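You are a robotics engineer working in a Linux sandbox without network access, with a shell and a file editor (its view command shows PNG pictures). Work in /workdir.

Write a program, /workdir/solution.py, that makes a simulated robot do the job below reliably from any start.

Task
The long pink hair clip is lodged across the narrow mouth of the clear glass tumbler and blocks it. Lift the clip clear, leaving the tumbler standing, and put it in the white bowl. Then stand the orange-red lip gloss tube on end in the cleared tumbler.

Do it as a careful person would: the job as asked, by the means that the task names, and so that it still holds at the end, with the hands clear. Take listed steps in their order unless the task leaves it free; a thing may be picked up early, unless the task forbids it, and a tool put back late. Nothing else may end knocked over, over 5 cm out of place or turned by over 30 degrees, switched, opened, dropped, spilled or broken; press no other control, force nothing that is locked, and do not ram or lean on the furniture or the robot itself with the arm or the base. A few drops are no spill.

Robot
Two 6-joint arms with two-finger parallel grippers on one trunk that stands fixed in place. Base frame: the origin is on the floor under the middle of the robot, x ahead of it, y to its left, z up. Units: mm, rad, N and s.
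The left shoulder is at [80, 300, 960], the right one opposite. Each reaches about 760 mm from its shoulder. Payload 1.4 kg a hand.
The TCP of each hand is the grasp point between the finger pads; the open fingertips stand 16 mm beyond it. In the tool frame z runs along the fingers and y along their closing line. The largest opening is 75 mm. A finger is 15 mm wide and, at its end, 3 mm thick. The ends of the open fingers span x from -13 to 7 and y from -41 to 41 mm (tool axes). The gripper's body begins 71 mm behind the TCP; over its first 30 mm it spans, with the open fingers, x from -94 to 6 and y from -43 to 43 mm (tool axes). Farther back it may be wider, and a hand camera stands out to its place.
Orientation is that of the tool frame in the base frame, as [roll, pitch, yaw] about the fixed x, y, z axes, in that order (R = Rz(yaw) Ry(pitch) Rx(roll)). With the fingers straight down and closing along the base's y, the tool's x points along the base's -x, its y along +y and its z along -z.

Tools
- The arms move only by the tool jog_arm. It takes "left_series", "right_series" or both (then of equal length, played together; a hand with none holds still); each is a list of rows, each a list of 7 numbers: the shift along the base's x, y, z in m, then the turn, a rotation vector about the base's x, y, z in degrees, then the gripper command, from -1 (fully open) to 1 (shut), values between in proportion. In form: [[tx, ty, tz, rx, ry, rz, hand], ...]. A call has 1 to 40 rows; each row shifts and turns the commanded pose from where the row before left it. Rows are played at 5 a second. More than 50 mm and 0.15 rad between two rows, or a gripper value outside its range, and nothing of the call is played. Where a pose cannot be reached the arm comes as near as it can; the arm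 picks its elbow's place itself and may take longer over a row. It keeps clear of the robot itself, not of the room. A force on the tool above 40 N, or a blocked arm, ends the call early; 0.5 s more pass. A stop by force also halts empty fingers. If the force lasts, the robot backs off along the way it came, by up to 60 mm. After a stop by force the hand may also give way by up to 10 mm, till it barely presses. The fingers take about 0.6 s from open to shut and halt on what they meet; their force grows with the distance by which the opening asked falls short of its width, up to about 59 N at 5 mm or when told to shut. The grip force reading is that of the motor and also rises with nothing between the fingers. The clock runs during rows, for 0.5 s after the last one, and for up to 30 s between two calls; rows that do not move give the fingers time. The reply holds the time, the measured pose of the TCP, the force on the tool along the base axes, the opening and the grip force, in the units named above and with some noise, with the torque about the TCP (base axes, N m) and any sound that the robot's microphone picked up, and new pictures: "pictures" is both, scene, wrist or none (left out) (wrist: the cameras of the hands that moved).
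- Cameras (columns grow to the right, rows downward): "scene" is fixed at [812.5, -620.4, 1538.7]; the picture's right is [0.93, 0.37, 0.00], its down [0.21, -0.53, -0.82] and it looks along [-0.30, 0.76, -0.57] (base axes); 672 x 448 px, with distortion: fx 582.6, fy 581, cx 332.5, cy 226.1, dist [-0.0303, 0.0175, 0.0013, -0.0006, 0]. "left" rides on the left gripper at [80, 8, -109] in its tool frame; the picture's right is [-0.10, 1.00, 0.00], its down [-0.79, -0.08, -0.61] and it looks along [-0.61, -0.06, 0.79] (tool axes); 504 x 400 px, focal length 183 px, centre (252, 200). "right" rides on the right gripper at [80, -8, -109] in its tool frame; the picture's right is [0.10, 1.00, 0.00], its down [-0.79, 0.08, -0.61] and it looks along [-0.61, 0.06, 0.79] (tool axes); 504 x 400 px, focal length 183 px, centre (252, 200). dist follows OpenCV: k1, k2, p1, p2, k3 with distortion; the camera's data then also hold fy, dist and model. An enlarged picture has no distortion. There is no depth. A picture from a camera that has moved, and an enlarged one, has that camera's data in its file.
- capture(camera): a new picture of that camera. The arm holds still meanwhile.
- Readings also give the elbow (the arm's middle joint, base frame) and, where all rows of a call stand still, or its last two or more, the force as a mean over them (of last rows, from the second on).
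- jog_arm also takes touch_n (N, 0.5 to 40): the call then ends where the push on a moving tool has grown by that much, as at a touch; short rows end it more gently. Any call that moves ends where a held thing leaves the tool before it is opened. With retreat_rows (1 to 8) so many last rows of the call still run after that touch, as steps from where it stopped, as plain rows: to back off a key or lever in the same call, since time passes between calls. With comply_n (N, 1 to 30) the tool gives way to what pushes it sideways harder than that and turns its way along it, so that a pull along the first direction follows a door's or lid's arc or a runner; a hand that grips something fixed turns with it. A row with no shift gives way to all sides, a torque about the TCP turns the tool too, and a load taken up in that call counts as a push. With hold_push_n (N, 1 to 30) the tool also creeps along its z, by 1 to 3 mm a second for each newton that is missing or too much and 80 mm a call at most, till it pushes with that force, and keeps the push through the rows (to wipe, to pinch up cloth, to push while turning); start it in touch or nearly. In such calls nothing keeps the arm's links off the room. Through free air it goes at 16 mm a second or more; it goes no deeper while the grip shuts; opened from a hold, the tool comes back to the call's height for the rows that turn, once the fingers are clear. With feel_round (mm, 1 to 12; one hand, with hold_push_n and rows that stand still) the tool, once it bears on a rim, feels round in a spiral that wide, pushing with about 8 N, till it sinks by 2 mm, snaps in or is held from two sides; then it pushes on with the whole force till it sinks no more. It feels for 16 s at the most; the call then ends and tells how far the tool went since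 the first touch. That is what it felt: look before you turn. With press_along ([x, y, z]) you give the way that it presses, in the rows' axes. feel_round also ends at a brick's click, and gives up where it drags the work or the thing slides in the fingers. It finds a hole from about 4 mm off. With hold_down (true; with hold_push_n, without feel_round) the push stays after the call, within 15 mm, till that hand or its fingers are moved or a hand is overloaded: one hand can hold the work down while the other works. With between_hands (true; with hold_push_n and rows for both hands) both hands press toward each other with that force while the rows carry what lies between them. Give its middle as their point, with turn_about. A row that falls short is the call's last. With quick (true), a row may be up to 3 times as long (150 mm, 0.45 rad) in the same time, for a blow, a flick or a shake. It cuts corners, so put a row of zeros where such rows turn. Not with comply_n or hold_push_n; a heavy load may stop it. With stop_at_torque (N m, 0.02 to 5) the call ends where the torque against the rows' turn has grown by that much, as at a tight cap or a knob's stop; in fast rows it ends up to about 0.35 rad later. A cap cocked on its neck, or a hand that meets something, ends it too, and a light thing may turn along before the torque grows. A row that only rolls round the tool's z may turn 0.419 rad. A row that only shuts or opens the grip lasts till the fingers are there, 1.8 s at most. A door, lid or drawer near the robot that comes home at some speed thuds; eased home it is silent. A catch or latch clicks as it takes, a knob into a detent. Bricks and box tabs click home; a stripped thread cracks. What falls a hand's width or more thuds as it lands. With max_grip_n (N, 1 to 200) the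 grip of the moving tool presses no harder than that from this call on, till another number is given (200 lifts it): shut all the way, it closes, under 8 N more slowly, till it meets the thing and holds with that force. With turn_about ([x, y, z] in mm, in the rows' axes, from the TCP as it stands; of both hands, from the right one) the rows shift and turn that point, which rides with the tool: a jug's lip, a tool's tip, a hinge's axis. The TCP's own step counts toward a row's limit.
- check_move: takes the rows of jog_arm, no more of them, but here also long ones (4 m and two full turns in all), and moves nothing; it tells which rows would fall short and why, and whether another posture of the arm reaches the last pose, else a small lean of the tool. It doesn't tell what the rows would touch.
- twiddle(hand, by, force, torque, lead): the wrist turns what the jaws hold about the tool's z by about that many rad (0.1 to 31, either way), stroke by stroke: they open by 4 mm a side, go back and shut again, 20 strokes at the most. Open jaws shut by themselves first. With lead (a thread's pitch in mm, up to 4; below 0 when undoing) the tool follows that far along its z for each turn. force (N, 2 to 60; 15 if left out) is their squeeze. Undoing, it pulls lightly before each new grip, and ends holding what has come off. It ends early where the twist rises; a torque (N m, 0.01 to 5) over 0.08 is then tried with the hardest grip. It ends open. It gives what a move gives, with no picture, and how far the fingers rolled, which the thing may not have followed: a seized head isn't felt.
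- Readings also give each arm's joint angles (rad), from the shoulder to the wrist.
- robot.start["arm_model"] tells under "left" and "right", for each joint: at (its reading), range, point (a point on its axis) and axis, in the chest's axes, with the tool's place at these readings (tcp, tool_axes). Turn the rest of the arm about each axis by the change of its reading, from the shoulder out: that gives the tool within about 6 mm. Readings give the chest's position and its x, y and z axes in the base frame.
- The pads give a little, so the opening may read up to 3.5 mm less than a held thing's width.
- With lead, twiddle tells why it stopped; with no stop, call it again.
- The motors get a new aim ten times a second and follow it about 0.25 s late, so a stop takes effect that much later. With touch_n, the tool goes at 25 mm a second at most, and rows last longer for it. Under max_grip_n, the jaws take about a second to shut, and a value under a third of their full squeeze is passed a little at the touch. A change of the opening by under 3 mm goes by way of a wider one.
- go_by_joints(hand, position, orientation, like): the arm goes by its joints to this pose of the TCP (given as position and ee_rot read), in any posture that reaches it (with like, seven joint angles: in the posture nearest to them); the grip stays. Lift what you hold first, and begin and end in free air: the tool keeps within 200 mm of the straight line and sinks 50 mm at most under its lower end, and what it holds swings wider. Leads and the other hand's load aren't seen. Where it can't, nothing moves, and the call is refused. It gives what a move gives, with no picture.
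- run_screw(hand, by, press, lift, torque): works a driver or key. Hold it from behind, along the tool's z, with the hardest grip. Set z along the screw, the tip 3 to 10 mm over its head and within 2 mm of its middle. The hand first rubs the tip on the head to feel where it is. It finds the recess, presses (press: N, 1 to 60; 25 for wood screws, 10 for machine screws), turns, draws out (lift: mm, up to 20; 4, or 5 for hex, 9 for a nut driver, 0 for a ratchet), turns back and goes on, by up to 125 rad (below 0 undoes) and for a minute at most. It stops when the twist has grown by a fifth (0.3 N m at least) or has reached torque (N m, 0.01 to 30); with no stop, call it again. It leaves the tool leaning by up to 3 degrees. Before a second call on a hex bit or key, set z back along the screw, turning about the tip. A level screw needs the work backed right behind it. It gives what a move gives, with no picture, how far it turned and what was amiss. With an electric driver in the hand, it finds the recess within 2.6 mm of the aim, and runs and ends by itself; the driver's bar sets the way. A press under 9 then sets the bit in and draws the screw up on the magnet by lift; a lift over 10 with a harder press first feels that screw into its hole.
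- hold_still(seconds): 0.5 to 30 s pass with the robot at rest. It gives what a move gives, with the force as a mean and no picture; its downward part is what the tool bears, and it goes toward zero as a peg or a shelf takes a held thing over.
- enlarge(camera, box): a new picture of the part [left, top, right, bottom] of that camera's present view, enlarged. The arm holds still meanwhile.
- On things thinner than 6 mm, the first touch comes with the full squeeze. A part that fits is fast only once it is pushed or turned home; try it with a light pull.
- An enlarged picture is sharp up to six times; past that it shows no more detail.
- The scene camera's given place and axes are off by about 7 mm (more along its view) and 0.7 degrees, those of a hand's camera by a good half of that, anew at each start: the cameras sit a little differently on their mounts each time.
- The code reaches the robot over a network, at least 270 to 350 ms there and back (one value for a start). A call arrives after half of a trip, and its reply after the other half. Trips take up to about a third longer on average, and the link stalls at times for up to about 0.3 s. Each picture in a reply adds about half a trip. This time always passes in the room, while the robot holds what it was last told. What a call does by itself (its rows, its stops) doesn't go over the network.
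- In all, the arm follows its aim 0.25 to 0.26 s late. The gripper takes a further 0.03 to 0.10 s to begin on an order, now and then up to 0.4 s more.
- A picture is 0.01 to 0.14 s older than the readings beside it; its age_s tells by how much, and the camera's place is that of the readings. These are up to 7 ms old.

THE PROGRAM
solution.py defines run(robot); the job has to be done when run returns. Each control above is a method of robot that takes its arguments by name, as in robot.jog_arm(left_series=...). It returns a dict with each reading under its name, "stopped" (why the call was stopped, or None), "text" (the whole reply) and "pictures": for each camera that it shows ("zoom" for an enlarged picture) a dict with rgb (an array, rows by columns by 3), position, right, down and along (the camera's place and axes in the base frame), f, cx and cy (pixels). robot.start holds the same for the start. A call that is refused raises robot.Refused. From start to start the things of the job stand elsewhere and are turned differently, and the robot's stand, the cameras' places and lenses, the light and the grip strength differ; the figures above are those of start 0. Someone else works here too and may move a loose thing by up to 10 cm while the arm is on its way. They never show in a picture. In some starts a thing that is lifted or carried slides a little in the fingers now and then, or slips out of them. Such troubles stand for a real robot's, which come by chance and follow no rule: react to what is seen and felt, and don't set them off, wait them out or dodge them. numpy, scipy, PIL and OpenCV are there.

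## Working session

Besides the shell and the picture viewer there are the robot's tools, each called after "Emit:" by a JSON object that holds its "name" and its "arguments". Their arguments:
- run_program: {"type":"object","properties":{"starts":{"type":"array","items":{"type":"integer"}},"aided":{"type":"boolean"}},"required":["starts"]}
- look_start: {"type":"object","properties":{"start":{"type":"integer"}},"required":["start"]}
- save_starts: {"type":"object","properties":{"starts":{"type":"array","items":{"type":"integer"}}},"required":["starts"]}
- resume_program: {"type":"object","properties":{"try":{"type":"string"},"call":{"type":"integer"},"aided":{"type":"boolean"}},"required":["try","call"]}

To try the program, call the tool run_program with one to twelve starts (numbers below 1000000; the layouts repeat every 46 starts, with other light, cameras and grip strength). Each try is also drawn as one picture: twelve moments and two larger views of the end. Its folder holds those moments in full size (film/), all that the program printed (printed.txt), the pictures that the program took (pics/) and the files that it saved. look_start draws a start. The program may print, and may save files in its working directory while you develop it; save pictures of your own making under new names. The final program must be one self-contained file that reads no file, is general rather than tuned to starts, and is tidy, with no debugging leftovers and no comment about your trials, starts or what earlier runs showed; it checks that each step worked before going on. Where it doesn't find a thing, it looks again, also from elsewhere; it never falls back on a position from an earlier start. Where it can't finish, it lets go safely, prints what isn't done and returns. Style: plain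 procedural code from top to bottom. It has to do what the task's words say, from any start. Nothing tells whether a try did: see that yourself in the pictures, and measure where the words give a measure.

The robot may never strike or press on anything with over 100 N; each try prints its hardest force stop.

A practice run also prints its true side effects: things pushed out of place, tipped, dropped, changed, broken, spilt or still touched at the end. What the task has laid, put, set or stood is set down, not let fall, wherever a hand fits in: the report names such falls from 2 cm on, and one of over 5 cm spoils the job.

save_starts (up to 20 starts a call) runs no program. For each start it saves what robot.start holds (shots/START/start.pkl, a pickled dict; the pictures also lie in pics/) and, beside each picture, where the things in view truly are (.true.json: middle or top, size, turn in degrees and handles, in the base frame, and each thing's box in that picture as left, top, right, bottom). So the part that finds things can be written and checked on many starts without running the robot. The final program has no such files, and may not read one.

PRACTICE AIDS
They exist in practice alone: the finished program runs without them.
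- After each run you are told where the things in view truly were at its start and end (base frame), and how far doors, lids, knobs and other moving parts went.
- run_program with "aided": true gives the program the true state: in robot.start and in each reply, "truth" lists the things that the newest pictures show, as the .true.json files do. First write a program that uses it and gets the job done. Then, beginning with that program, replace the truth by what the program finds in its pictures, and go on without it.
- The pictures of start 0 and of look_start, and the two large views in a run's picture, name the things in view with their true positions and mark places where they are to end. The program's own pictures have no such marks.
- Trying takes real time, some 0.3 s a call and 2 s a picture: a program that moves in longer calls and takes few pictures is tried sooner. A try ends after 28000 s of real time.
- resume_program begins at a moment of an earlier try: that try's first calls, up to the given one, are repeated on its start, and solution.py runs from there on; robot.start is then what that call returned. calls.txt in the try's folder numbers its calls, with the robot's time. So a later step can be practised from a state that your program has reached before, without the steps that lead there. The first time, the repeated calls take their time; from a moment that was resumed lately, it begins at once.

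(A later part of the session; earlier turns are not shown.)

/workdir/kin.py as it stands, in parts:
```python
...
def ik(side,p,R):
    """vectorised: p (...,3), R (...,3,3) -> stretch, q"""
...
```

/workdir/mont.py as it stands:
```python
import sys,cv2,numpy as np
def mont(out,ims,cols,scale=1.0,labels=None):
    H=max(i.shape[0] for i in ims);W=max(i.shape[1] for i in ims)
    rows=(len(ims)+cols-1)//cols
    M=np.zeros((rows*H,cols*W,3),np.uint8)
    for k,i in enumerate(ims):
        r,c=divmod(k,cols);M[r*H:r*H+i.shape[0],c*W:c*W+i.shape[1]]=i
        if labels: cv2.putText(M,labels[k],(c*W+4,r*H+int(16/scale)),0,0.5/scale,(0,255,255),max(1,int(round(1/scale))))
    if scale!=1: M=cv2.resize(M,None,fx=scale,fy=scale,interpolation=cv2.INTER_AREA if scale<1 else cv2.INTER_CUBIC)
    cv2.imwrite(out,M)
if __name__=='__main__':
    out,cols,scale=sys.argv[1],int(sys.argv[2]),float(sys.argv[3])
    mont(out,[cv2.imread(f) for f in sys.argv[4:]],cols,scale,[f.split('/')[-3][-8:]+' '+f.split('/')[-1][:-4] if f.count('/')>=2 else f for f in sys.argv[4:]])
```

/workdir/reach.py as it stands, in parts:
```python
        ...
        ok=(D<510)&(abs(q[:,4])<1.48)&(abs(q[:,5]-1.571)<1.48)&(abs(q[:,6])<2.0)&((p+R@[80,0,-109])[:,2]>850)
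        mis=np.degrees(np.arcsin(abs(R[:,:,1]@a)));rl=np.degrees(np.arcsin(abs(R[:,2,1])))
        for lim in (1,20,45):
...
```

```bash
cd /workdir && sed -i 's/np.arcsin(abs(R\[:,:,1\]@a))/np.arcsin(np.clip(abs(R[:,:,1]@a),0,1))/; s/np.arcsin(abs(R\[:,2,1\]))/np.arcsin(np.clip(abs(R[:,2,1]),0,1))/' reach.py && python3 reach.py
```

```text
 0 d 640 rel  35  | mis  0 rl  0 ti 59 | mis  0 rl 14 ti 75 | mis  0 rl 26 ti 50 | -
 1 d 551 rel -41  | mis  2 rl  0 ti 40 | mis  0 rl 12 ti 29 | mis  0 rl 12 ti 29 | -
 2 d 497 rel  16  | mis  2 rl  0 ti 20 | mis  0 rl 12 ti 29 | mis  0 rl 12 ti 29 | -
 3 d 472 rel -15  | mis  0 rl  0 ti 14 | mis  0 rl  0 ti 14 | mis  0 rl  0 ti 14 | mis 35 rl  0 ti 80
 4 d 532 rel -55  | mis  2 rl  0 ti 40 | mis  0 rl 12 ti 29 | mis  0 rl 12 ti 29 | -
 5 d 450 rel   3  | mis  0 rl  0 ti 10 | mis  0 rl 10 ti 14 | mis  0 rl 10 ti 14 | mis  0 rl  0 ti 80
 6 d 430 rel  75  | mis  1 rl  0 ti  0 | mis  0 rl 12 ti 29 | mis  0 rl 12 ti 29 | mis  2 rl  0 ti 75
 7 d 510 rel  44  | mis  1 rl  0 ti 25 | mis  0 rl 12 ti 29 | mis  0 rl 12 ti 29 | -
 8 d 452 rel  52  | mis  1 rl  0 ti 10 | mis  0 rl 12 ti 29 | mis  0 rl 12 ti 29 | mis  2 rl  0 ti 70
 9 d 589 rel -73  | mis  8 rl  0 ti 80 | mis  1 rl 19 ti 85 | mis  0 rl 33 ti 40 | -
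10 d 647 rel -50  | mis  1 rl  0 ti 75 | mis  0 rl 18 ti 70 | mis  0 rl 28 ti 55 | mis 68 rl  0 ti 85
11 d 534 rel  83  | mis 16 rl  0 ti 40 | mis  0 rl 19 ti 20 | mis  0 rl 24 ti 25 | mis 25 rl  0 ti 85
12 d 541 rel -52  | mis  1 rl  0 ti 40 | mis  0 rl 12 ti 29 | mis  0 rl 12 ti 29 | mis 33 rl  0 ti 85
13 d 637 rel  86  | mis 28 rl  0 ti 80 | mis 17 rl 19 ti 90 | mis  0 rl 44 ti 45 | -
14 d 484 rel -63  | mis  0 rl  0 ti  5 | mis  0 rl 10 ti 14 | mis  0 rl 10 ti 14 | -
15 d 520 rel  61  | mis  2 rl  0 ti 20 | mis  0 rl 12 ti 29 | mis  0 rl 12 ti 29 | -
16 d 719 rel -68  | mis 43 rl  0 ti 85 | mis 30 rl 19 ti 90 | mis 16 rl 44 ti 85 | -
17 d 444 rel -19  | mis  0 rl  0 ti 10 | mis  0 rl 10 ti 14 | mis  0 rl 10 ti 14 | mis 26 rl  0 ti 85
18 d 547 rel  71  | mis  1 rl  0 ti 70 | mis  0 rl 19 ti 20 | mis  0 rl 24 ti 25 | -
19 d 500 rel  19  | mis  1 rl  0 ti 20 | mis  0 rl 18 ti 29 | mis  0 rl 18 ti 29 | mis  1 rl  0 ti 75
20 d 448 rel  49  | mis  1 rl  0 ti 10 | mis  0 rl 12 ti 29 | mis  0 rl 12 ti 29 | mis  2 rl  0 ti 70
21 d 446 rel  -9  | mis  1 rl  0 ti 10 | mis  0 rl 12 ti 29 | mis  0 rl 12 ti 29 | mis 38 rl  0 ti 80
22 d 504 rel  11  | mis  1 rl  0 ti 20 | mis  0 rl 18 ti 29 | mis  0 rl 18 ti 29 | mis 24 rl  0 ti 85
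23 d 546 rel -28  | mis  0 rl  0 ti 35 | mis  0 rl  0 ti 35 | mis  0 rl  0 ti 35 | -
24 d 640 rel -65  | mis  6 rl  0 ti 85 | mis  0 rl 19 ti 85 | mis  0 rl 39 ti 40 | -
25 d 499 rel -13  | mis  0 rl  0 ti 20 | mis  0 rl 18 ti 29 | mis  0 rl 18 ti 29 | -
26 d 582 rel -52  | mis  0 rl  0 ti 55 | mis  0 rl 18 ti 40 | mis  0 rl 43 ti 50 | -
27 d 691 rel  40  | mis  2 rl  0 ti 80 | mis  0 rl 14 ti 80 | mis  0 rl 39 ti 65 | -
28 d 472 rel  33  | mis  1 rl  0 ti 14 | mis  0 rl 10 ti 14 | mis  0 rl 10 ti 14 | mis  1 rl  0 ti 40
29 d 578 rel -74  | mis  8 rl  0 ti 70 | mis  1 rl 18 ti 70 | mis  0 rl 24 ti 25 | -
30 d 588 rel  23  | mis  1 rl  0 ti 45 | mis  0 rl 10 ti 45 | mis  0 rl 37 ti 45 | -
31 d 428 rel  15  | mis  0 rl  0 ti  5 | mis  0 rl  0 ti  5 | mis  0 rl  0 ti  5 | mis 14 rl  0 ti 85
32 d 678 rel  70  | mis 27 rl  0 ti 80 | mis 15 rl 20 ti 90 | mis  3 rl 43 ti 65 | -
33 d 580 rel  85  | mis 14 rl  0 ti 85 | mis 10 rl 19 ti 80 | mis  0 rl 30 ti 29 | -
34 d 512 rel -10  | mis  0 rl  0 ti 25 | mis  0 rl 18 ti 29 | mis  0 rl 18 ti 29 | -
35 d 577 rel -18  | mis  2 rl  0 ti 40 | mis  0 rl  7 ti 45 | mis  0 rl  7 ti 45 | -
36 d 603 rel  65  | mis  1 rl  0 ti 85 | mis  0 rl 14 ti 75 | mis  0 rl 34 ti 35 | -
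37 d 458 rel  64  | mis  1 rl  0 ti  0 | mis  0 rl 12 ti 29 | mis  0 rl 12 ti 29 | mis  2 rl  0 ti 85
38 d 450 rel  81  | mis  1 rl  0 ti  0 | mis  0 rl 12 ti 29 | mis  0 rl 12 ti 29 | mis  1 rl  0 ti 80
39 d 497 rel  68  | mis  1 rl  0 ti 20 | mis  0 rl 10 ti 25 | mis  0 rl 10 ti 25 | mis  2 rl  0 ti 70
```

```bash
cd /workdir && mkdir -p dev && cat > dev/base.py <<'E'
import numpy as np, pickle, cv2
from scipy.spatial.transform import Rotation as Rot
S={'log':[], 'grip':{'left':-1,'right':-1},'n':0}
def call(name,**k):
    r=getattr(S['robot'],name)(**k);S['n']+=1
    if 'left_position' in r: S['r']=r
    S['log'].append((S['n'],name,k,{a:b for a,b in r.items() if a!='pictures'}))
    pickle.dump(S['log'],open('log.pkl','wb'))
    return r
def init(robot):
    S['robot']=robot;S['r']=robot.start
    S['log'].append((0,'start',{},{a:b for a,b in robot.start.items() if a!='pictures'}))
    S['scene']=robot.start['pictures'].get('scene')
def pose(h):
    return np.array(S['r'][h+'_position']),Rot.from_euler('xyz',S['r'][h+'_ee_rot']).as_matrix()
def ori(az,ti,ro=0):
    return (Rot.from_euler('z',az,degrees=True)*Rot.from_euler('y',-ti,degrees=True)).as_matrix()@np.diag([-1.,1,-1])@Rot.from_euler('z',ro,degrees=True).as_matrix()
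def err(h,p,R):
    p0,R0=pose(h);return np.array(p)-p0,Rot.from_matrix(R@R0.T).as_rotvec(degrees=True)
def move(h,p,R,fix=1,step=25,verbose=False,**k):
    for i in range(fix+1):
        d,w=err(h,p,R)
        n=int(min(38,max(1,np.ceil(np.linalg.norm(d)/step),np.ceil(np.linalg.norm(w)/6))))
        r=call('jog_arm',**{h+'_series':[[*map(float,d/n/1000),*map(float,w/n),S['grip'][h]]]*n},**k)
        d,w=err(h,p,R)
        if verbose or r['stopped']: print(S['n'],'move',np.round(d,1),np.round(w,1),r[h+'_wrist_force'],r['stopped'])
        if r['stopped']: break
    return r
def grip(h,w,**k):
    S['grip'][h]=float(np.clip(1-2*w/75,-1,1))
    return call('jog_arm',**{h+'_series':[[0,0,0,0,0,0,S['grip'][h]]]},**k)
def proj(cam,p):
    d=np.array(p)-cam['position']; z=d@cam['along']
    return cam['cx']+cam['f']*(d@cam['right'])/z, cam['cy']+cam['f']*(d@cam['down'])/z, z
def szoom(p,half):
    u,v,z=proj(S['scene'],p);h=half*S['scene']['f']/z;w=1.5*h
    u=np.clip(u,w,672-w);v=np.clip(v,h,448-h)
    return call('enlarge',camera='scene',box=[float(x) for x in (u-w,v-h,u+w,v+h)])
def truth(r=None):
    S.setdefault('T',{})
    for t in (r or S['r']).get('truth',[]): S['T'][t['name']]=t
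    return S['T']
E
cat > dev/e1.py <<'E'
def run(robot):
    init(robot);T=truth()
    h='left'
    call('enlarge',camera='left',box=[168,133,336,267])
    move(h,[420,250,1050],ori(0,20),fix=0)
    p=np.array([560,100,1050.]);v=p-S['scene']['position'];v/=np.linalg.norm(v)
    z=np.array([1,0,-0.4]);z-=v*(z@v);z/=np.linalg.norm(z)
    R=np.column_stack([np.cross(v,z),v,z])
    move(h,p,R,fix=3,verbose=True)
    szoom(p+R@[-20,0,-100],160);szoom(p+R@[-20,0,-30],75)
    for az,ti,ro,p in [(0,45,0,[600,280,1000]),(0,70,0,[640,280,1000]),(0,60,0,[660,280,970]),(-30,45,0,[560,120,980]),(-30,20,0,[480,120,980]),(20,60,0,[600,150,1000]),(-50,70,0,[620,50,1000]),(-30,60,60,[600,100,1000]),(-30,60,-60,[600,100,1000]),(34,65,0,[675,255,975])]:
        move(h,p,ori(az,ti,ro),fix=3,verbose=True)
        call('capture',camera='left');szoom(p,90)
    call('enlarge',camera='left',box=[168,60,336,194])
    call('capture',camera='scene')
E
cat dev/base.py dev/e1.py > solution.py
```

```text
(no output)
```

Emit:
{"name": "run_program", "arguments": {"starts": [0], "aided": true}}

```text
start 0: the program ran to its end; ended at 83 s after 70 calls; force stops 0; side effects: none; picture: runs/004_start0/film.png
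truly, at the start (base frame, mm): banana hair clip middle [720.0, 285.0, 922.0], turned -56.0 degrees; mixing dish middle [586.0, -12.0, 843.0], turned -167.0 degrees; lip gloss tube middle [690.0, -70.0, 850.0], turned -180.0 degrees; tumbler middle [716.0, 282.0, 866.0], turned -56.0 degrees; fitness watch middle [655.0, -225.0, 829.0], turned -120.0 degrees; shallow vanity drawer middle [654.0, -294.0, 687.0], slid to 0.0 (shut 0.0, open 330.0); end vanity drawer middle [653.0, 342.0, 687.0], slid to 0.0 (shut 0.0, open 330.0); banana hair clip clasp middle [721.0, 279.0, 932.0], turned to -0.0 degrees (shut 0.0, open 100.0); watch cord middle [741.0, -284.0, 877.0]; lip gloss tube cap middle [690.0, -70.0, 890.0], turned -180.0 degrees; soap bar middle [745.0, -426.0, 834.0], turned -72.0 degrees; blush case lid middle [776.0, -285.0, 868.0], turned to -0.0 degrees (shut 0.0, open 110.0); blush case middle [776.0, -285.0, 853.0], turned -80.0 degrees; balm tin lid middle [778.0, -284.0, 838.0], turned -120.0 degrees; balm tin middle [778.0, -284.0, 830.0], turned -120.0 degrees; dark hair ribbon middle [237.0, 655.0, 1053.0], its own corners [[216.0, 639.0, 927.0], [251.0, 641.0, 925.0], [254.0, 682.0, 938.0], [221.0, 668.0, 935.0]], 12% lying open
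truly, at the end (base frame, mm): banana hair clip middle [720.0, 285.0, 922.0], turned -56.0 degrees; mixing dish middle [586.0, -12.0, 843.0], turned -167.0 degrees; lip gloss tube middle [690.0, -70.0, 850.0], turned -180.0 degrees; tumbler middle [716.0, 282.0, 866.0], turned -56.0 degrees; banana hair clip clasp middle [721.0, 279.0, 932.0], turned to -0.0 degrees (shut 0.0, open 100.0); fitness watch middle [655.0, -225.0, 829.0], turned -120.0 degrees; end vanity drawer middle [653.0, 342.0, 687.0], slid to 0.0 (shut 0.0, open 330.0); shallow vanity drawer middle [654.0, -294.0, 687.0], slid to 0.0 (shut 0.0, open 330.0); lip gloss tube cap middle [690.0, -70.0, 890.0], turned -180.0 degrees; watch cord middle [741.0, -284.0, 877.0]; soap bar middle [745.0, -426.0, 834.0], turned -72.0 degrees; heat spray bottle cap middle [950.0, -28.0, 980.0], turned -110.0 degrees; heat spray bottle middle [950.0, -28.0, 899.0], turned -110.0 degrees; bath salts flask cap middle [932.0, -103.0, 966.0], turned -116.0 degrees; bath salts flask middle [932.0, -103.0, 893.0], turned -116.0 degrees
truly, parts that move: shallow vanity drawer slides from 0 (shut) to 330 (open) mm: 0 at the start, 0 to 0 on the way, 0 at the end; end vanity drawer slides from 0 (shut) to 330 (open) mm: 0 at the start, 0 to 0 on the way, 0 at the end; banana hair clip clasp turns from 0 (shut) to 100 (open) degrees: -0 at the start, -0 to -0 on the way, -0 at the end; blush case lid turns from 0 (shut) to 110 (open) degrees: -0 at the start, -0 to -0 on the way, -0 at the end

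10 move [-0.9  0.1  0.6] [ 0.  -0.2 -0.2] [-5.9, -0.1, -2.7] None
11 move [-1.   0.   0.6] [ 0.1 -0.1  0.1] [5.4, -1.0, 1.9] None
12 move [-0.8 -0.1  1. ] [ 0.  -0.1  0.1] [4.4, -0.8, 1.5] None
15 move [ 1.2 -0.1  1.8] [ 0.  -0.4 -0. ] [4.1, -0.7, 1.6] None
16 move [0.4 0.2 1. ] [ 0.  -0.2 -0. ] [1.8, -0.1, 0.4] None
17 move [ 0.6 -0.4  1.2] [ 0.  -0.2 -0. ] [-0.1, -0.1, -1.3] None
18 move [0.2 0.  0.2] [ 0.  0. -0.] [1.0, -0.2, 0.2] None
21 move [  0.7  -0.7 -10.2] [-0.4  1.4 -0. ] [-7.3, -1.0, -1.8] None
22 move [0.1 0.4 1.8] [-0.2 -0.2  0.2] [-4.9, -1.6, -0.3] None
23 move [-0.1  0.   0.5] [-0.2 -0.2  0.3] [-5.2, -0.2, -0.8] None
24 move [-0.1  0.5  0.3] [ 0.2 -0.2 -0. ] [-4.6, -0.6, -1.7] None
27 move [-0.3 -3.3  9.8] [ 0.  -0.8 -0.9] [3.1, -0.4, -0.9] None
28 move [-1.1  0.5 -1. ] [ 0.   0.1 -0.2] [1.4, -0.4, -0.8] None
29 move [-0.7  1.1 -1.2] [0.2 0.1 0.4] [3.5, -0.9, 0.5] None
30 move [-0.4  0.7 -0.5] [-0.   0.1  0.2] [4.4, -1.5, 1.3] None
33 move [ 1.4 -0.8 -7.7] [0.8 1.1 0.5] [3.7, -0.9, 2.7] None
34 move [ 1.6 -0.8 -0.4] [-0.2 -0.4  0.1] [-5.6, 3.0, -2.6] None
35 move [-0.3  0.6  0.1] [-0.1 -0.3 -0.1] [0.6, 0.6, -0.7] None
36 move [-0.4  0.1  4.4] [-0.3 -0.3 -0.1] [6.7, -2.2, 2.4] None
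39 move [ 0.4 -1.  -3.2] [ 0.  0. -0.] [-1.4, 1.4, 0.4] None
40 move [-0.2  0.5 -2.5] [0.1 0.1 0. ] [-5.6, 3.4, 0.3] None
41 move [-1.  -0.7 -1.6] [-0.1  0.2 -0.3] [4.3, -2.5, 2.2] None
42 move [-0.7  0.6  0.2] [-0.1  0.3 -0.2] [-4.1, 1.4, -1.0] None
45 move [3.2 3.1 1.5] [-0.2  0.3  0.3] [-7.2, 0.9, -1.4] None
46 move [ 0.1 -0.3  0.5] [-0.1  0.  -0. ] [-10.7, 2.2, -2.0] None
47 move [ 0.2 -0.1  0.1] [-0.1 -0.2 -0. ] [-5.3, 0.8, 0.1] None
48 move [-0.4 -0.2  0.4] [-0.1 -0.  -0.1] [-2.6, 0.9, 0.3] None
51 move [-3.2 -1.9 11.8] [ 0.1 -1.3 -0.1] [0.5, 0.5, -0.3] None
52 move [-0.6 -1.4 -1.5] [ 0.   0.4 -0.2] [8.8, -3.9, 0.5] None
53 move [ 0.8 -0.7  1.1] [-0.2 -0.1 -0. ] [-1.4, 0.9, -2.2] None
54 move [ 0.8  0.6 -1.6] [-0.1  0.1 -0. ] [4.0, -0.5, -0.2] None
57 move [ 0.7  5.2 -9.9] [-0.7  0.7 -0.5] [1.3, -2.0, 2.8] None
58 move [-0.1  0.3 -2.1] [ 0.  -0.  -0.1] [5.1, -0.8, 2.3] None
59 move [ 0.1 -0.7 -0.3] [-0.  -0.1 -0.1] [-0.1, -0.6, 2.0] None
60 move [-0.5 -0.3  0. ] [ 0.1  0.1 -0.2] [0.8, -0.7, 2.0] None
63 move [ 4.4 -1.3  4.8] [ 0.6 -0.7 -0.1] [-11.6, 4.0, -1.6] None
64 move [-0.6 -2.2  0.1] [ 0.1  0.1 -0.2] [-12.1, 3.3, -2.6] None
65 move [-2.5  0.1 -1.2] [ 0.1  0.5 -0.2] [-6.9, 1.5, -1.0] None
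66 move [-2.1  0.4  0.5] [-0.2  0.2  0.1] [-1.1, 0.5, 0.2] None
```

```bash
cd /workdir; ls runs/004_start0/pics/*.png | xargs -n1 basename | tr '\n' ' '; head -8 runs/004_start0/printed.txt; cat > ana.py <<'E'
import numpy as np,cv2,json,pickle
from scipy.spatial.transform import Rotation as Rot
from mont import mont
def load(run,name):
    c=json.load(open(f'{run}/pics/{name}.json'));c={k:(np.array(v) if isinstance(v,list) else v) for k,v in c.items()}
    c['rgb']=cv2.imread(f'{run}/pics/{name}.png')[...,::-1].copy();return c
def log(run): return {n:(name,k,r) for n,name,k,r in pickle.load(open(f'{run}/log.pkl','rb'))}
def pose_at(L,n,h):
    while h+'_position' not in L[n][2]: n-=1
    r=L[n][2];return np.array(r[h+'_position']),Rot.from_euler('xyz',r[h+'_ee_rot']).as_matrix()
def proj(c,P):
    d=np.array(P,float)-c['position'];z=d@c['along']
    return np.stack([c['cx']+c['f']*(d@c['right'])/z,c['cy']+c['f']*(d@c['down'])/z],-1)
E
python3 - <<'E'
from ana import *
run='runs/004_start0';L=log(run)
ims=[]
for n,sc in((7,1.5),(8,1.5)):
    c=load(run,'%03d_zoom'%n);p,R=pose_at(L,n,'left')
    im=cv2.resize((255*(c['rgb'][...,::-1]/255.)**0.6).astype(np.uint8),None,fx=sc,fy=sc)
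    for x in range(-140,121,20):
        for z in range(-260,41,20):
            u=proj(c,p+R@[x,-38,z])*sc
            cv2.circle(im,tuple(int(a) for a in u),4 if x==0 and z==0 else 2,(0,0,255) if x%100==0 or z%100==0 else (0,255,0),-1)
    ims.append(im)
mont('v/a.png',ims,2)
E
```

```text
000_left.png 000_right.png 000_scene.png 001_zoom.png 008_zoom.png 009_zoom.png 015_left.png 016_zoom.png 022_left.png 023_zoom.png 029_left.png 030_zoom.png 036_left.png 037_zoom.png 043_left.png 044_zoom.png 050_left.png 051_zoom.png 057_left.png 058_zoom.png 064_left.png 065_zoom.png 071_left.png 072_zoom.png 078_left.png 079_zoom.png 080_zoom.png 081_scene.png 3 move [  2.3  -0.7 -10.8] [-0.2  0.7 -0.2] [-1.2, 2.0, 0.8] None
4 move [-0.5  0.7 -0.8] [ 0.1  0.4 -0.3] [-1.5, 0.7, 0.6] None
5 move [-0.3  1.1 -0.4] [ 0.   0.3 -0.1] [-1.5, 1.1, 0.1] None
6 move [ 0.7 -0.4  1.6] [-0.1 -0.3 -0.2] [-1.1, 0.8, -1.0] None
9 move [-1.   1.3  2.7] [-0.  -0.1 -0.1] [-9.9, 1.1, -3.1] None
10 move [-0.9  0.1  0.6] [ 0.  -0.2 -0.2] [-5.9, -0.1, -2.7] None
11 move [-1.   0.   0.6] [ 0.1 -0.1  0.1] [5.4, -1.0, 1.9] None
12 move [-0.8 -0.1  1. ] [ 0.  -0.1  0.1] [4.4, -0.8, 1.5] NoneTraceback (most recent call last):
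  File "<stdin>", line 5, in <module>
  File "/workdir/ana.py", line 5, in load
    c=json.load(open(f'{run}/pics/{name}.json'));c={k:(np.array(v) if isinstance(v,list) else v) for k,v in c.items()}
                ~~~~^^^^^^^^^^^^^^^^^^^^^^^^^^^
FileNotFoundError: [Errno 2] No such file or directory: 'runs/004_start0/pics/007_zoom.json'
```

View /workdir/v/a.png

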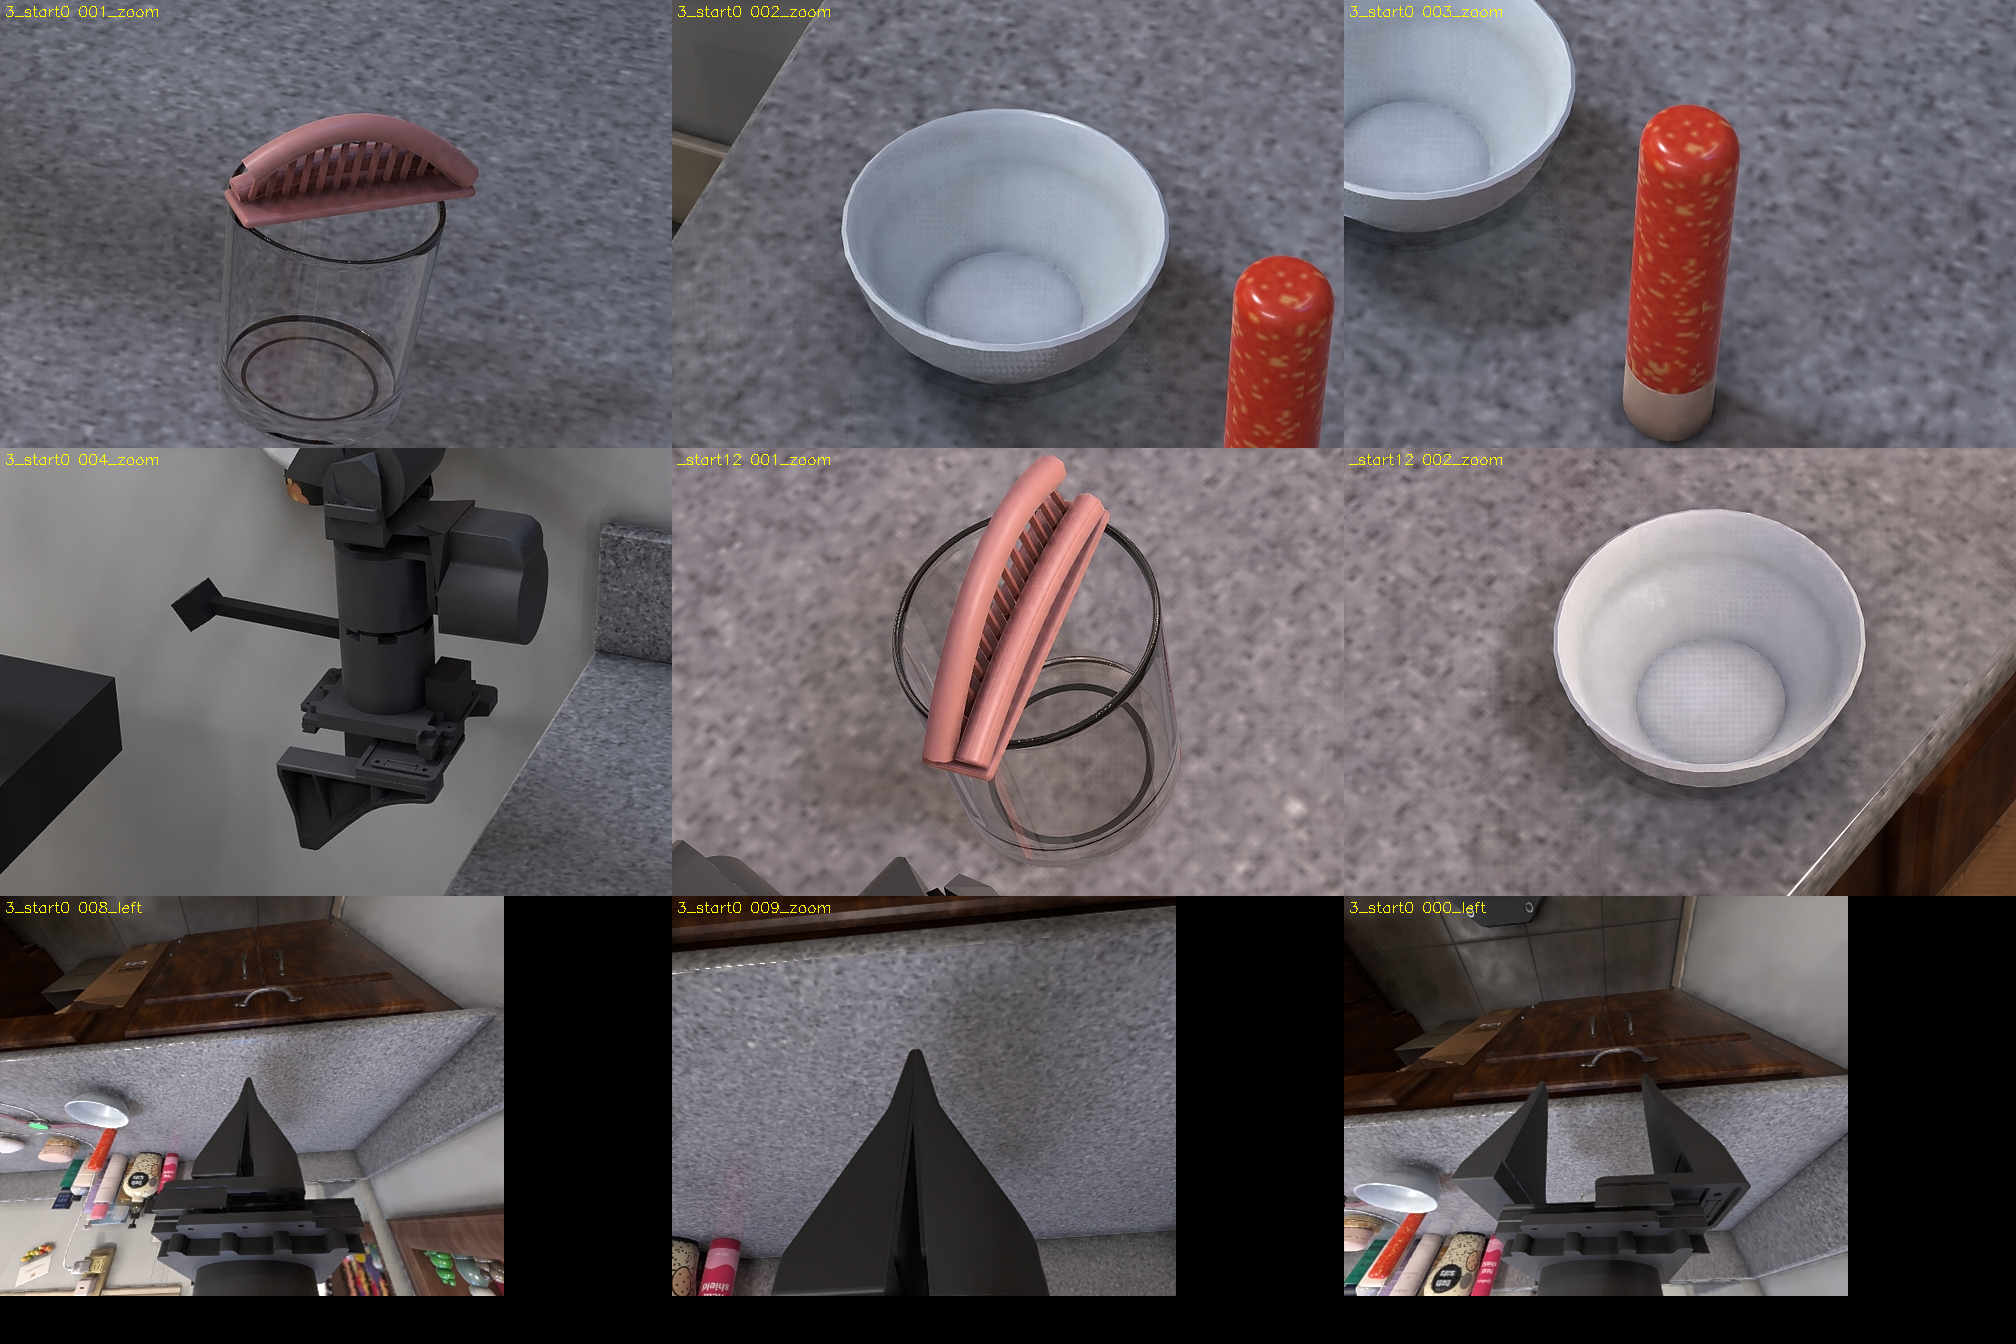

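```bash
cd /workdir && cat >> ana.py <<'E'
import glob,os
def pics(run):
    """call number -> picture, by order"""
    L=log(run);fs=sorted(os.path.basename(f)[:-4] for f in glob.glob(f'{run}/pics/*.png') if not os.path.basename(f).startswith('000'))
    ns=[n for n in sorted(L) if L[n][0] in('capture','enlarge')]
    return L,[(n,L[n][1]['camera'],load(run,f)) for n,f in zip(ns,fs)]
E
python3 - <<'E'
from ana import *
run='runs/004_start0';L,P=pics(run)
ims=[]
for n,_,c in P[1:3]:
    sc=1.4
    p,R=pose_at(L,n,'left')
    im=cv2.resize((255*(c['rgb'][...,::-1]/255.)**0.6).astype(np.uint8),None,fx=sc,fy=sc)
    for x in range(-140,121,20):
        for z in range(-260,41,20):
            u=proj(c,p+R@[x,-38,z])*sc
            cv2.circle(im,tuple(int(a) for a in u),4 if x==0 and z==0 else 2,(0,0,255) if x%100==0 or z%100==0 else (0,255,0),-1)
    ims.append(im)
mont('v/a.png',ims,2)
ims=[]
th=np.linspace(0,6.283,40)
for n,cam,c in P[3:]:
    if cam!='left':continue
    im=c['rgb'][...,::-1].copy()
    for ce,r in (([716,282,912],39),([586,-12,866],51),([690,-70,938],14),([690,-70,820],14)):
        Q=np.array(ce)+r*np.c_[np.cos(th),np.sin(th),0*th]
        if ((Q-c['position'])@c['along']).min()<5: continue
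        cv2.polylines(im,[proj(c,Q).astype(np.int32)],True,(0,255,0),1)
    ims.append(im[::-1,::-1])
mont('v/b.png',ims,4,0.9)
E
```

```text
(no output)
```

View /workdir/v/a.png

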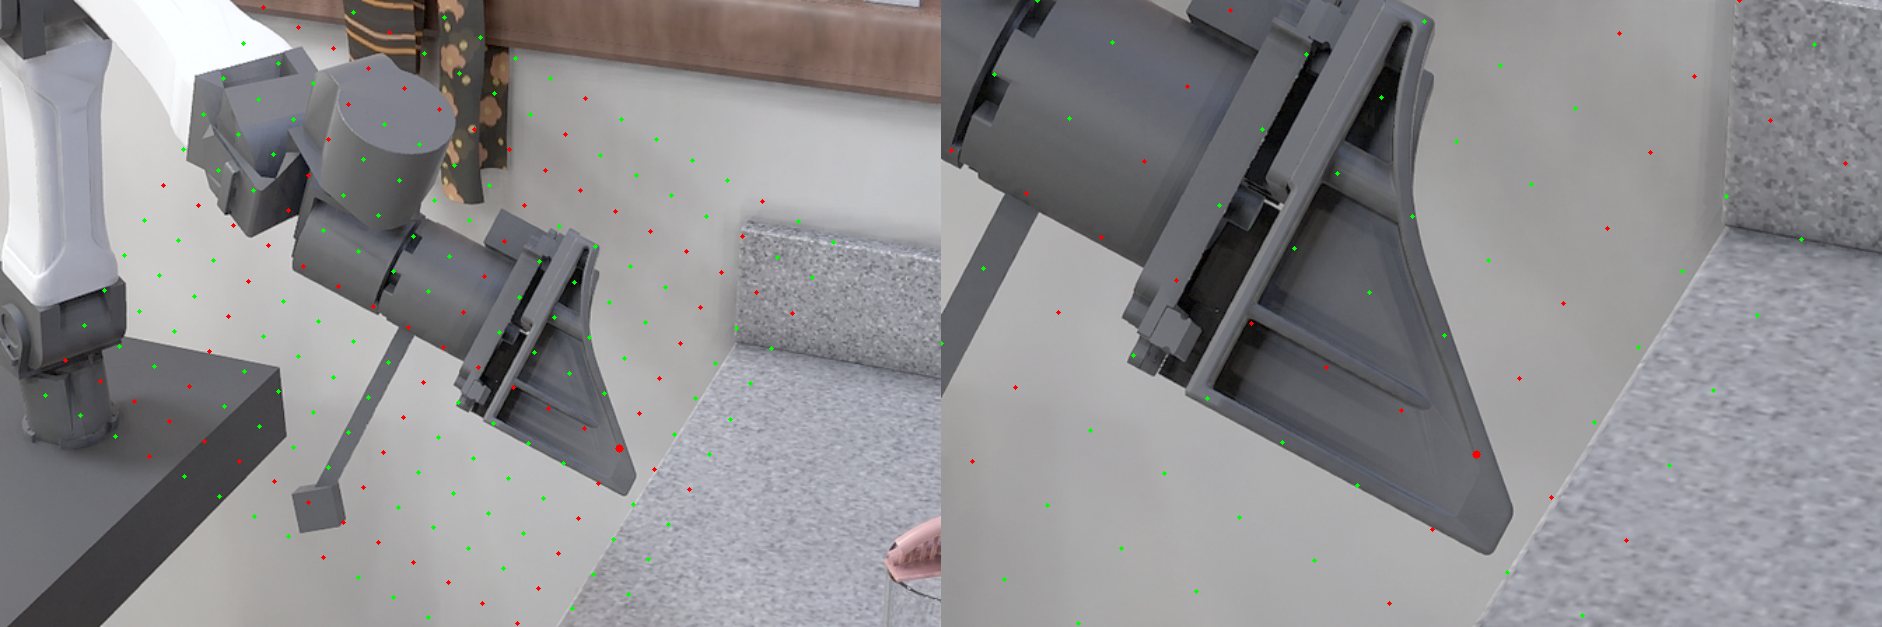

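View /workdir/v/b.png

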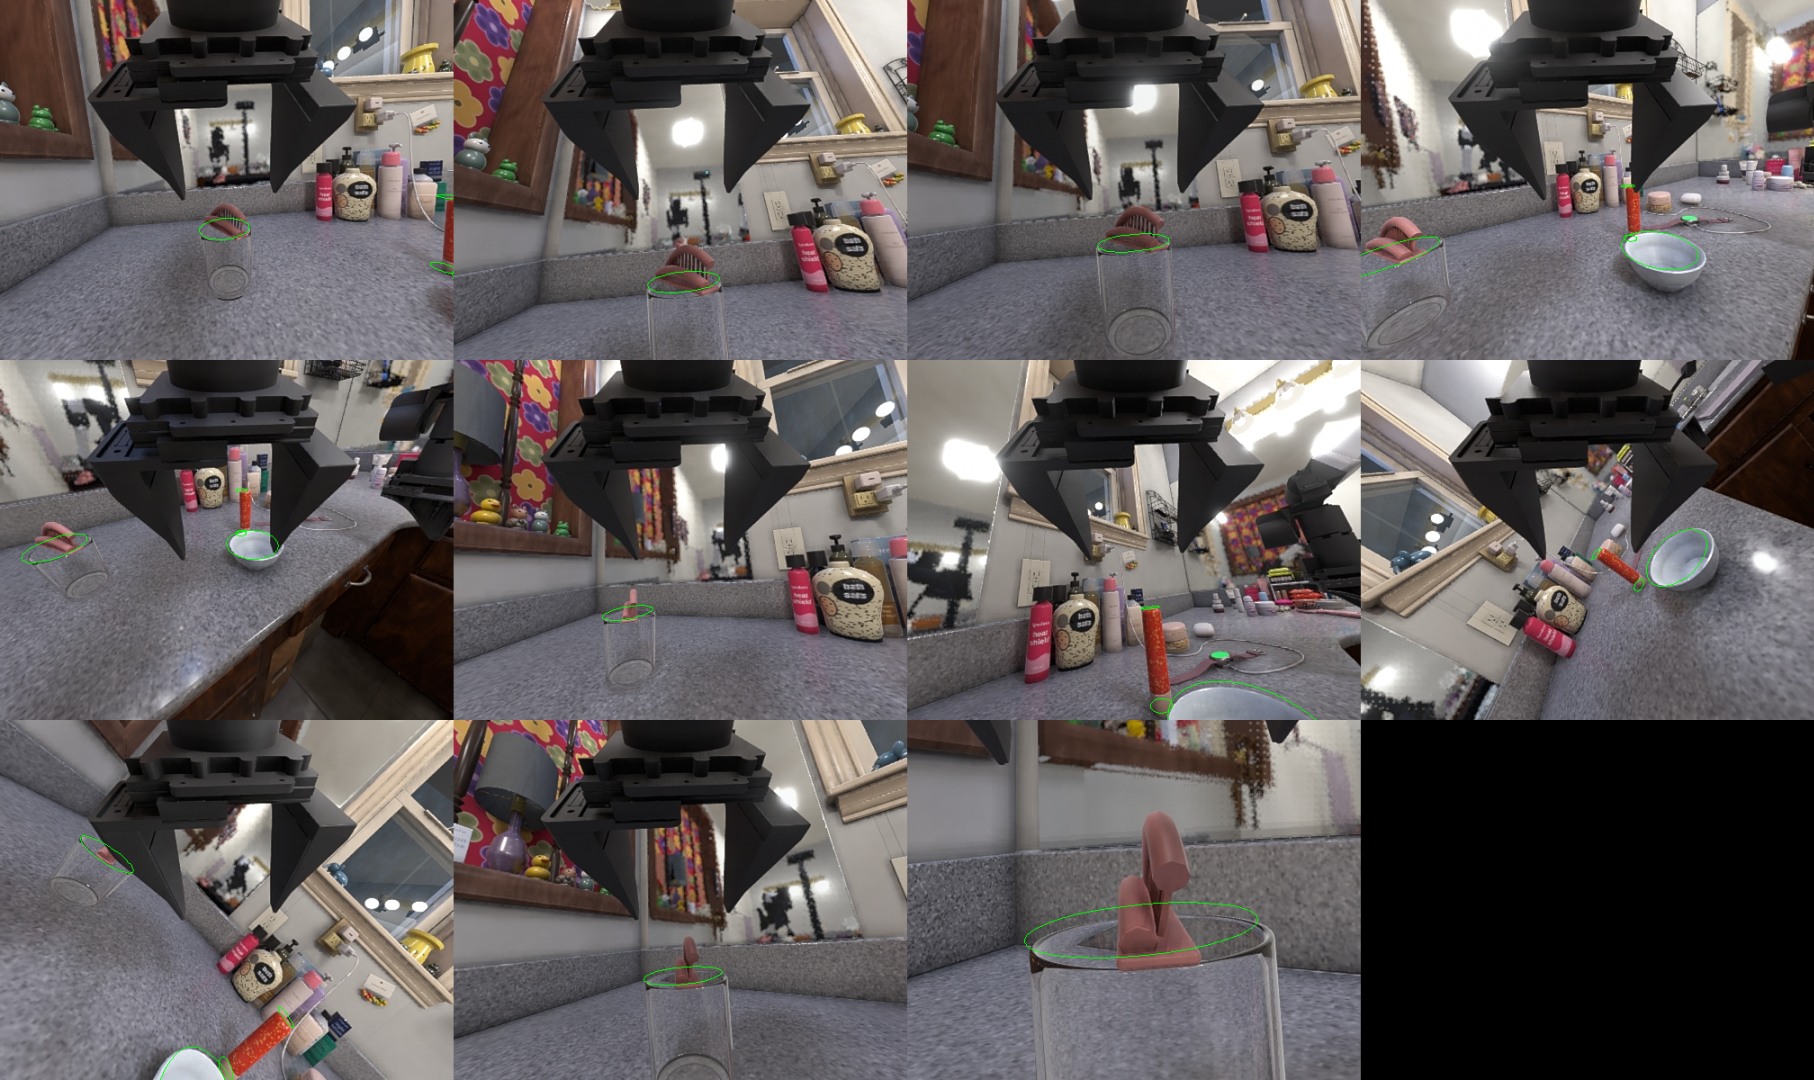

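```bash
cd /workdir && sed -n '/^L1,L2/,/return D,/p' kin.py > dev/ik.py && cat > dev/e2.py <<'E'
def ok(h,p,R):
    D,q=ik(h,np.array(p,float),R)
    return 230<D<505 and abs(q[4])<1.45 and abs(q[5]-1.571)<1.4 and abs(q[6])<1.95
def hzoom(h,c,half):
    p,R=pose(h);c0=S['robot'].start;cam=c0['pictures'][h]
    R0=Rot.from_euler('xyz',c0[h+'_ee_rot']).as_matrix();M=R@R0.T
    cam=dict(cam,position=p+M@(cam['position']-c0[h+'_position']),right=M@cam['right'],down=M@cam['down'],along=M@cam['along'])
    u,v,z=proj(cam,c);hh=min(199,half*cam['f']/z);w=1.26*hh
    u=np.clip(u,w,504-w);v=np.clip(v,hh,400-hh)
    return call('enlarge',camera=h,box=[float(x) for x in (u-w,v-hh,u+w,v+hh)])
def look(h,c,daz,t0,half):
    c=np.array(c,float);s=1 if h=='left' else -1
    az=np.degrees(np.arctan2(c[1]-300*s,c[0]-60))+daz
    for dist in range(190,420,20):
        for ti in range(t0,61,5):
            R=ori(az,ti);p=c-R@(np.array([80,0,-109])+dist*np.array([-0.2,0,0.98]))
            p[2]=max(p[2],1010)
            if ok(h,p,R):
                move(h,p,R,fix=0);return hzoom(h,c,half)
def run(robot):
    init(robot);T=truth()
    clip=np.array(T['banana hair clip']['centre']);yaw=T['banana hair clip']['yaw']+90
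    bowl=np.array(T['mixing dish']['centre']);tube=np.array(T['lip gloss tube cap']['centre'])
    szoom(clip-[0,0,35],85);szoom(bowl,80);szoom(tube-[0,0,10],80)
    for h in('left','right'):
        p,R=pose(h);move(h,p+[0,0,140],ori(0,20),fix=0)
    look('right',tube-[0,0,10],0,40,85);call('enlarge',camera='right',box=[168,150,336,284])
    move('right',[400,-300,1020],ori(0,20),fix=0)
    h='left'
    look(h,tube-[0,0,10],0,45,85)
    look(h,bowl+[0,0,15],0,25,85);call('enlarge',camera='left',box=[168,150,336,284])
    for daz,t in((-45,40),(0,20),(0,55),(45,40)): look(h,clip-[0,0,15],daz,t,75)
    az=(yaw+90)%180-90
    for ti in range(0,80,5):
        R=ori(az,ti);p=np.r_[clip[:2],909]-R@[7,0,16]
        if ok(h,p,R) and ok(h,p+[0,0,40],R):break
    else: return
    grip(h,50);move(h,p+[0,0,50],R,fix=1);move(h,p+[0,0,8],R,fix=0,step=10);move(h,p,R,fix=1,step=10,verbose=True)
    hzoom(h,clip,60);szoom(clip,70)
    r=grip(h,0,max_grip_n=25);print(r['left_grip_width'],r['left_grip_force'])
    move(h,p+[-10,0,70],R,fix=0);hzoom(h,p+[0,0,70],60);szoom(p+[0,0,50],90)
    move(h,[450,200,1060],ori(-15,30),fix=0)
    szoom(clip-[0,0,35],85);call('capture',camera='left')
    rng=np.random.default_rng(1);n=0
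    while n<36:
        p=rng.uniform([430,0,1040],[720,350,1080]);az=np.degrees(np.arctan2(p[1]-300,p[0]-60))
        R=ori(az+rng.uniform(-40,40),rng.uniform(10,75),rng.uniform(-60,60))
        if not ok(h,p,R): continue
        n+=1;move(h,p,R,fix=0,step=35)
        call('hold_still',seconds=0.5)
    print(S['r']['left_grip_width'])
E
cat dev/base.py dev/ik.py dev/e2.py > solution.py
```

```text
(no output)
```

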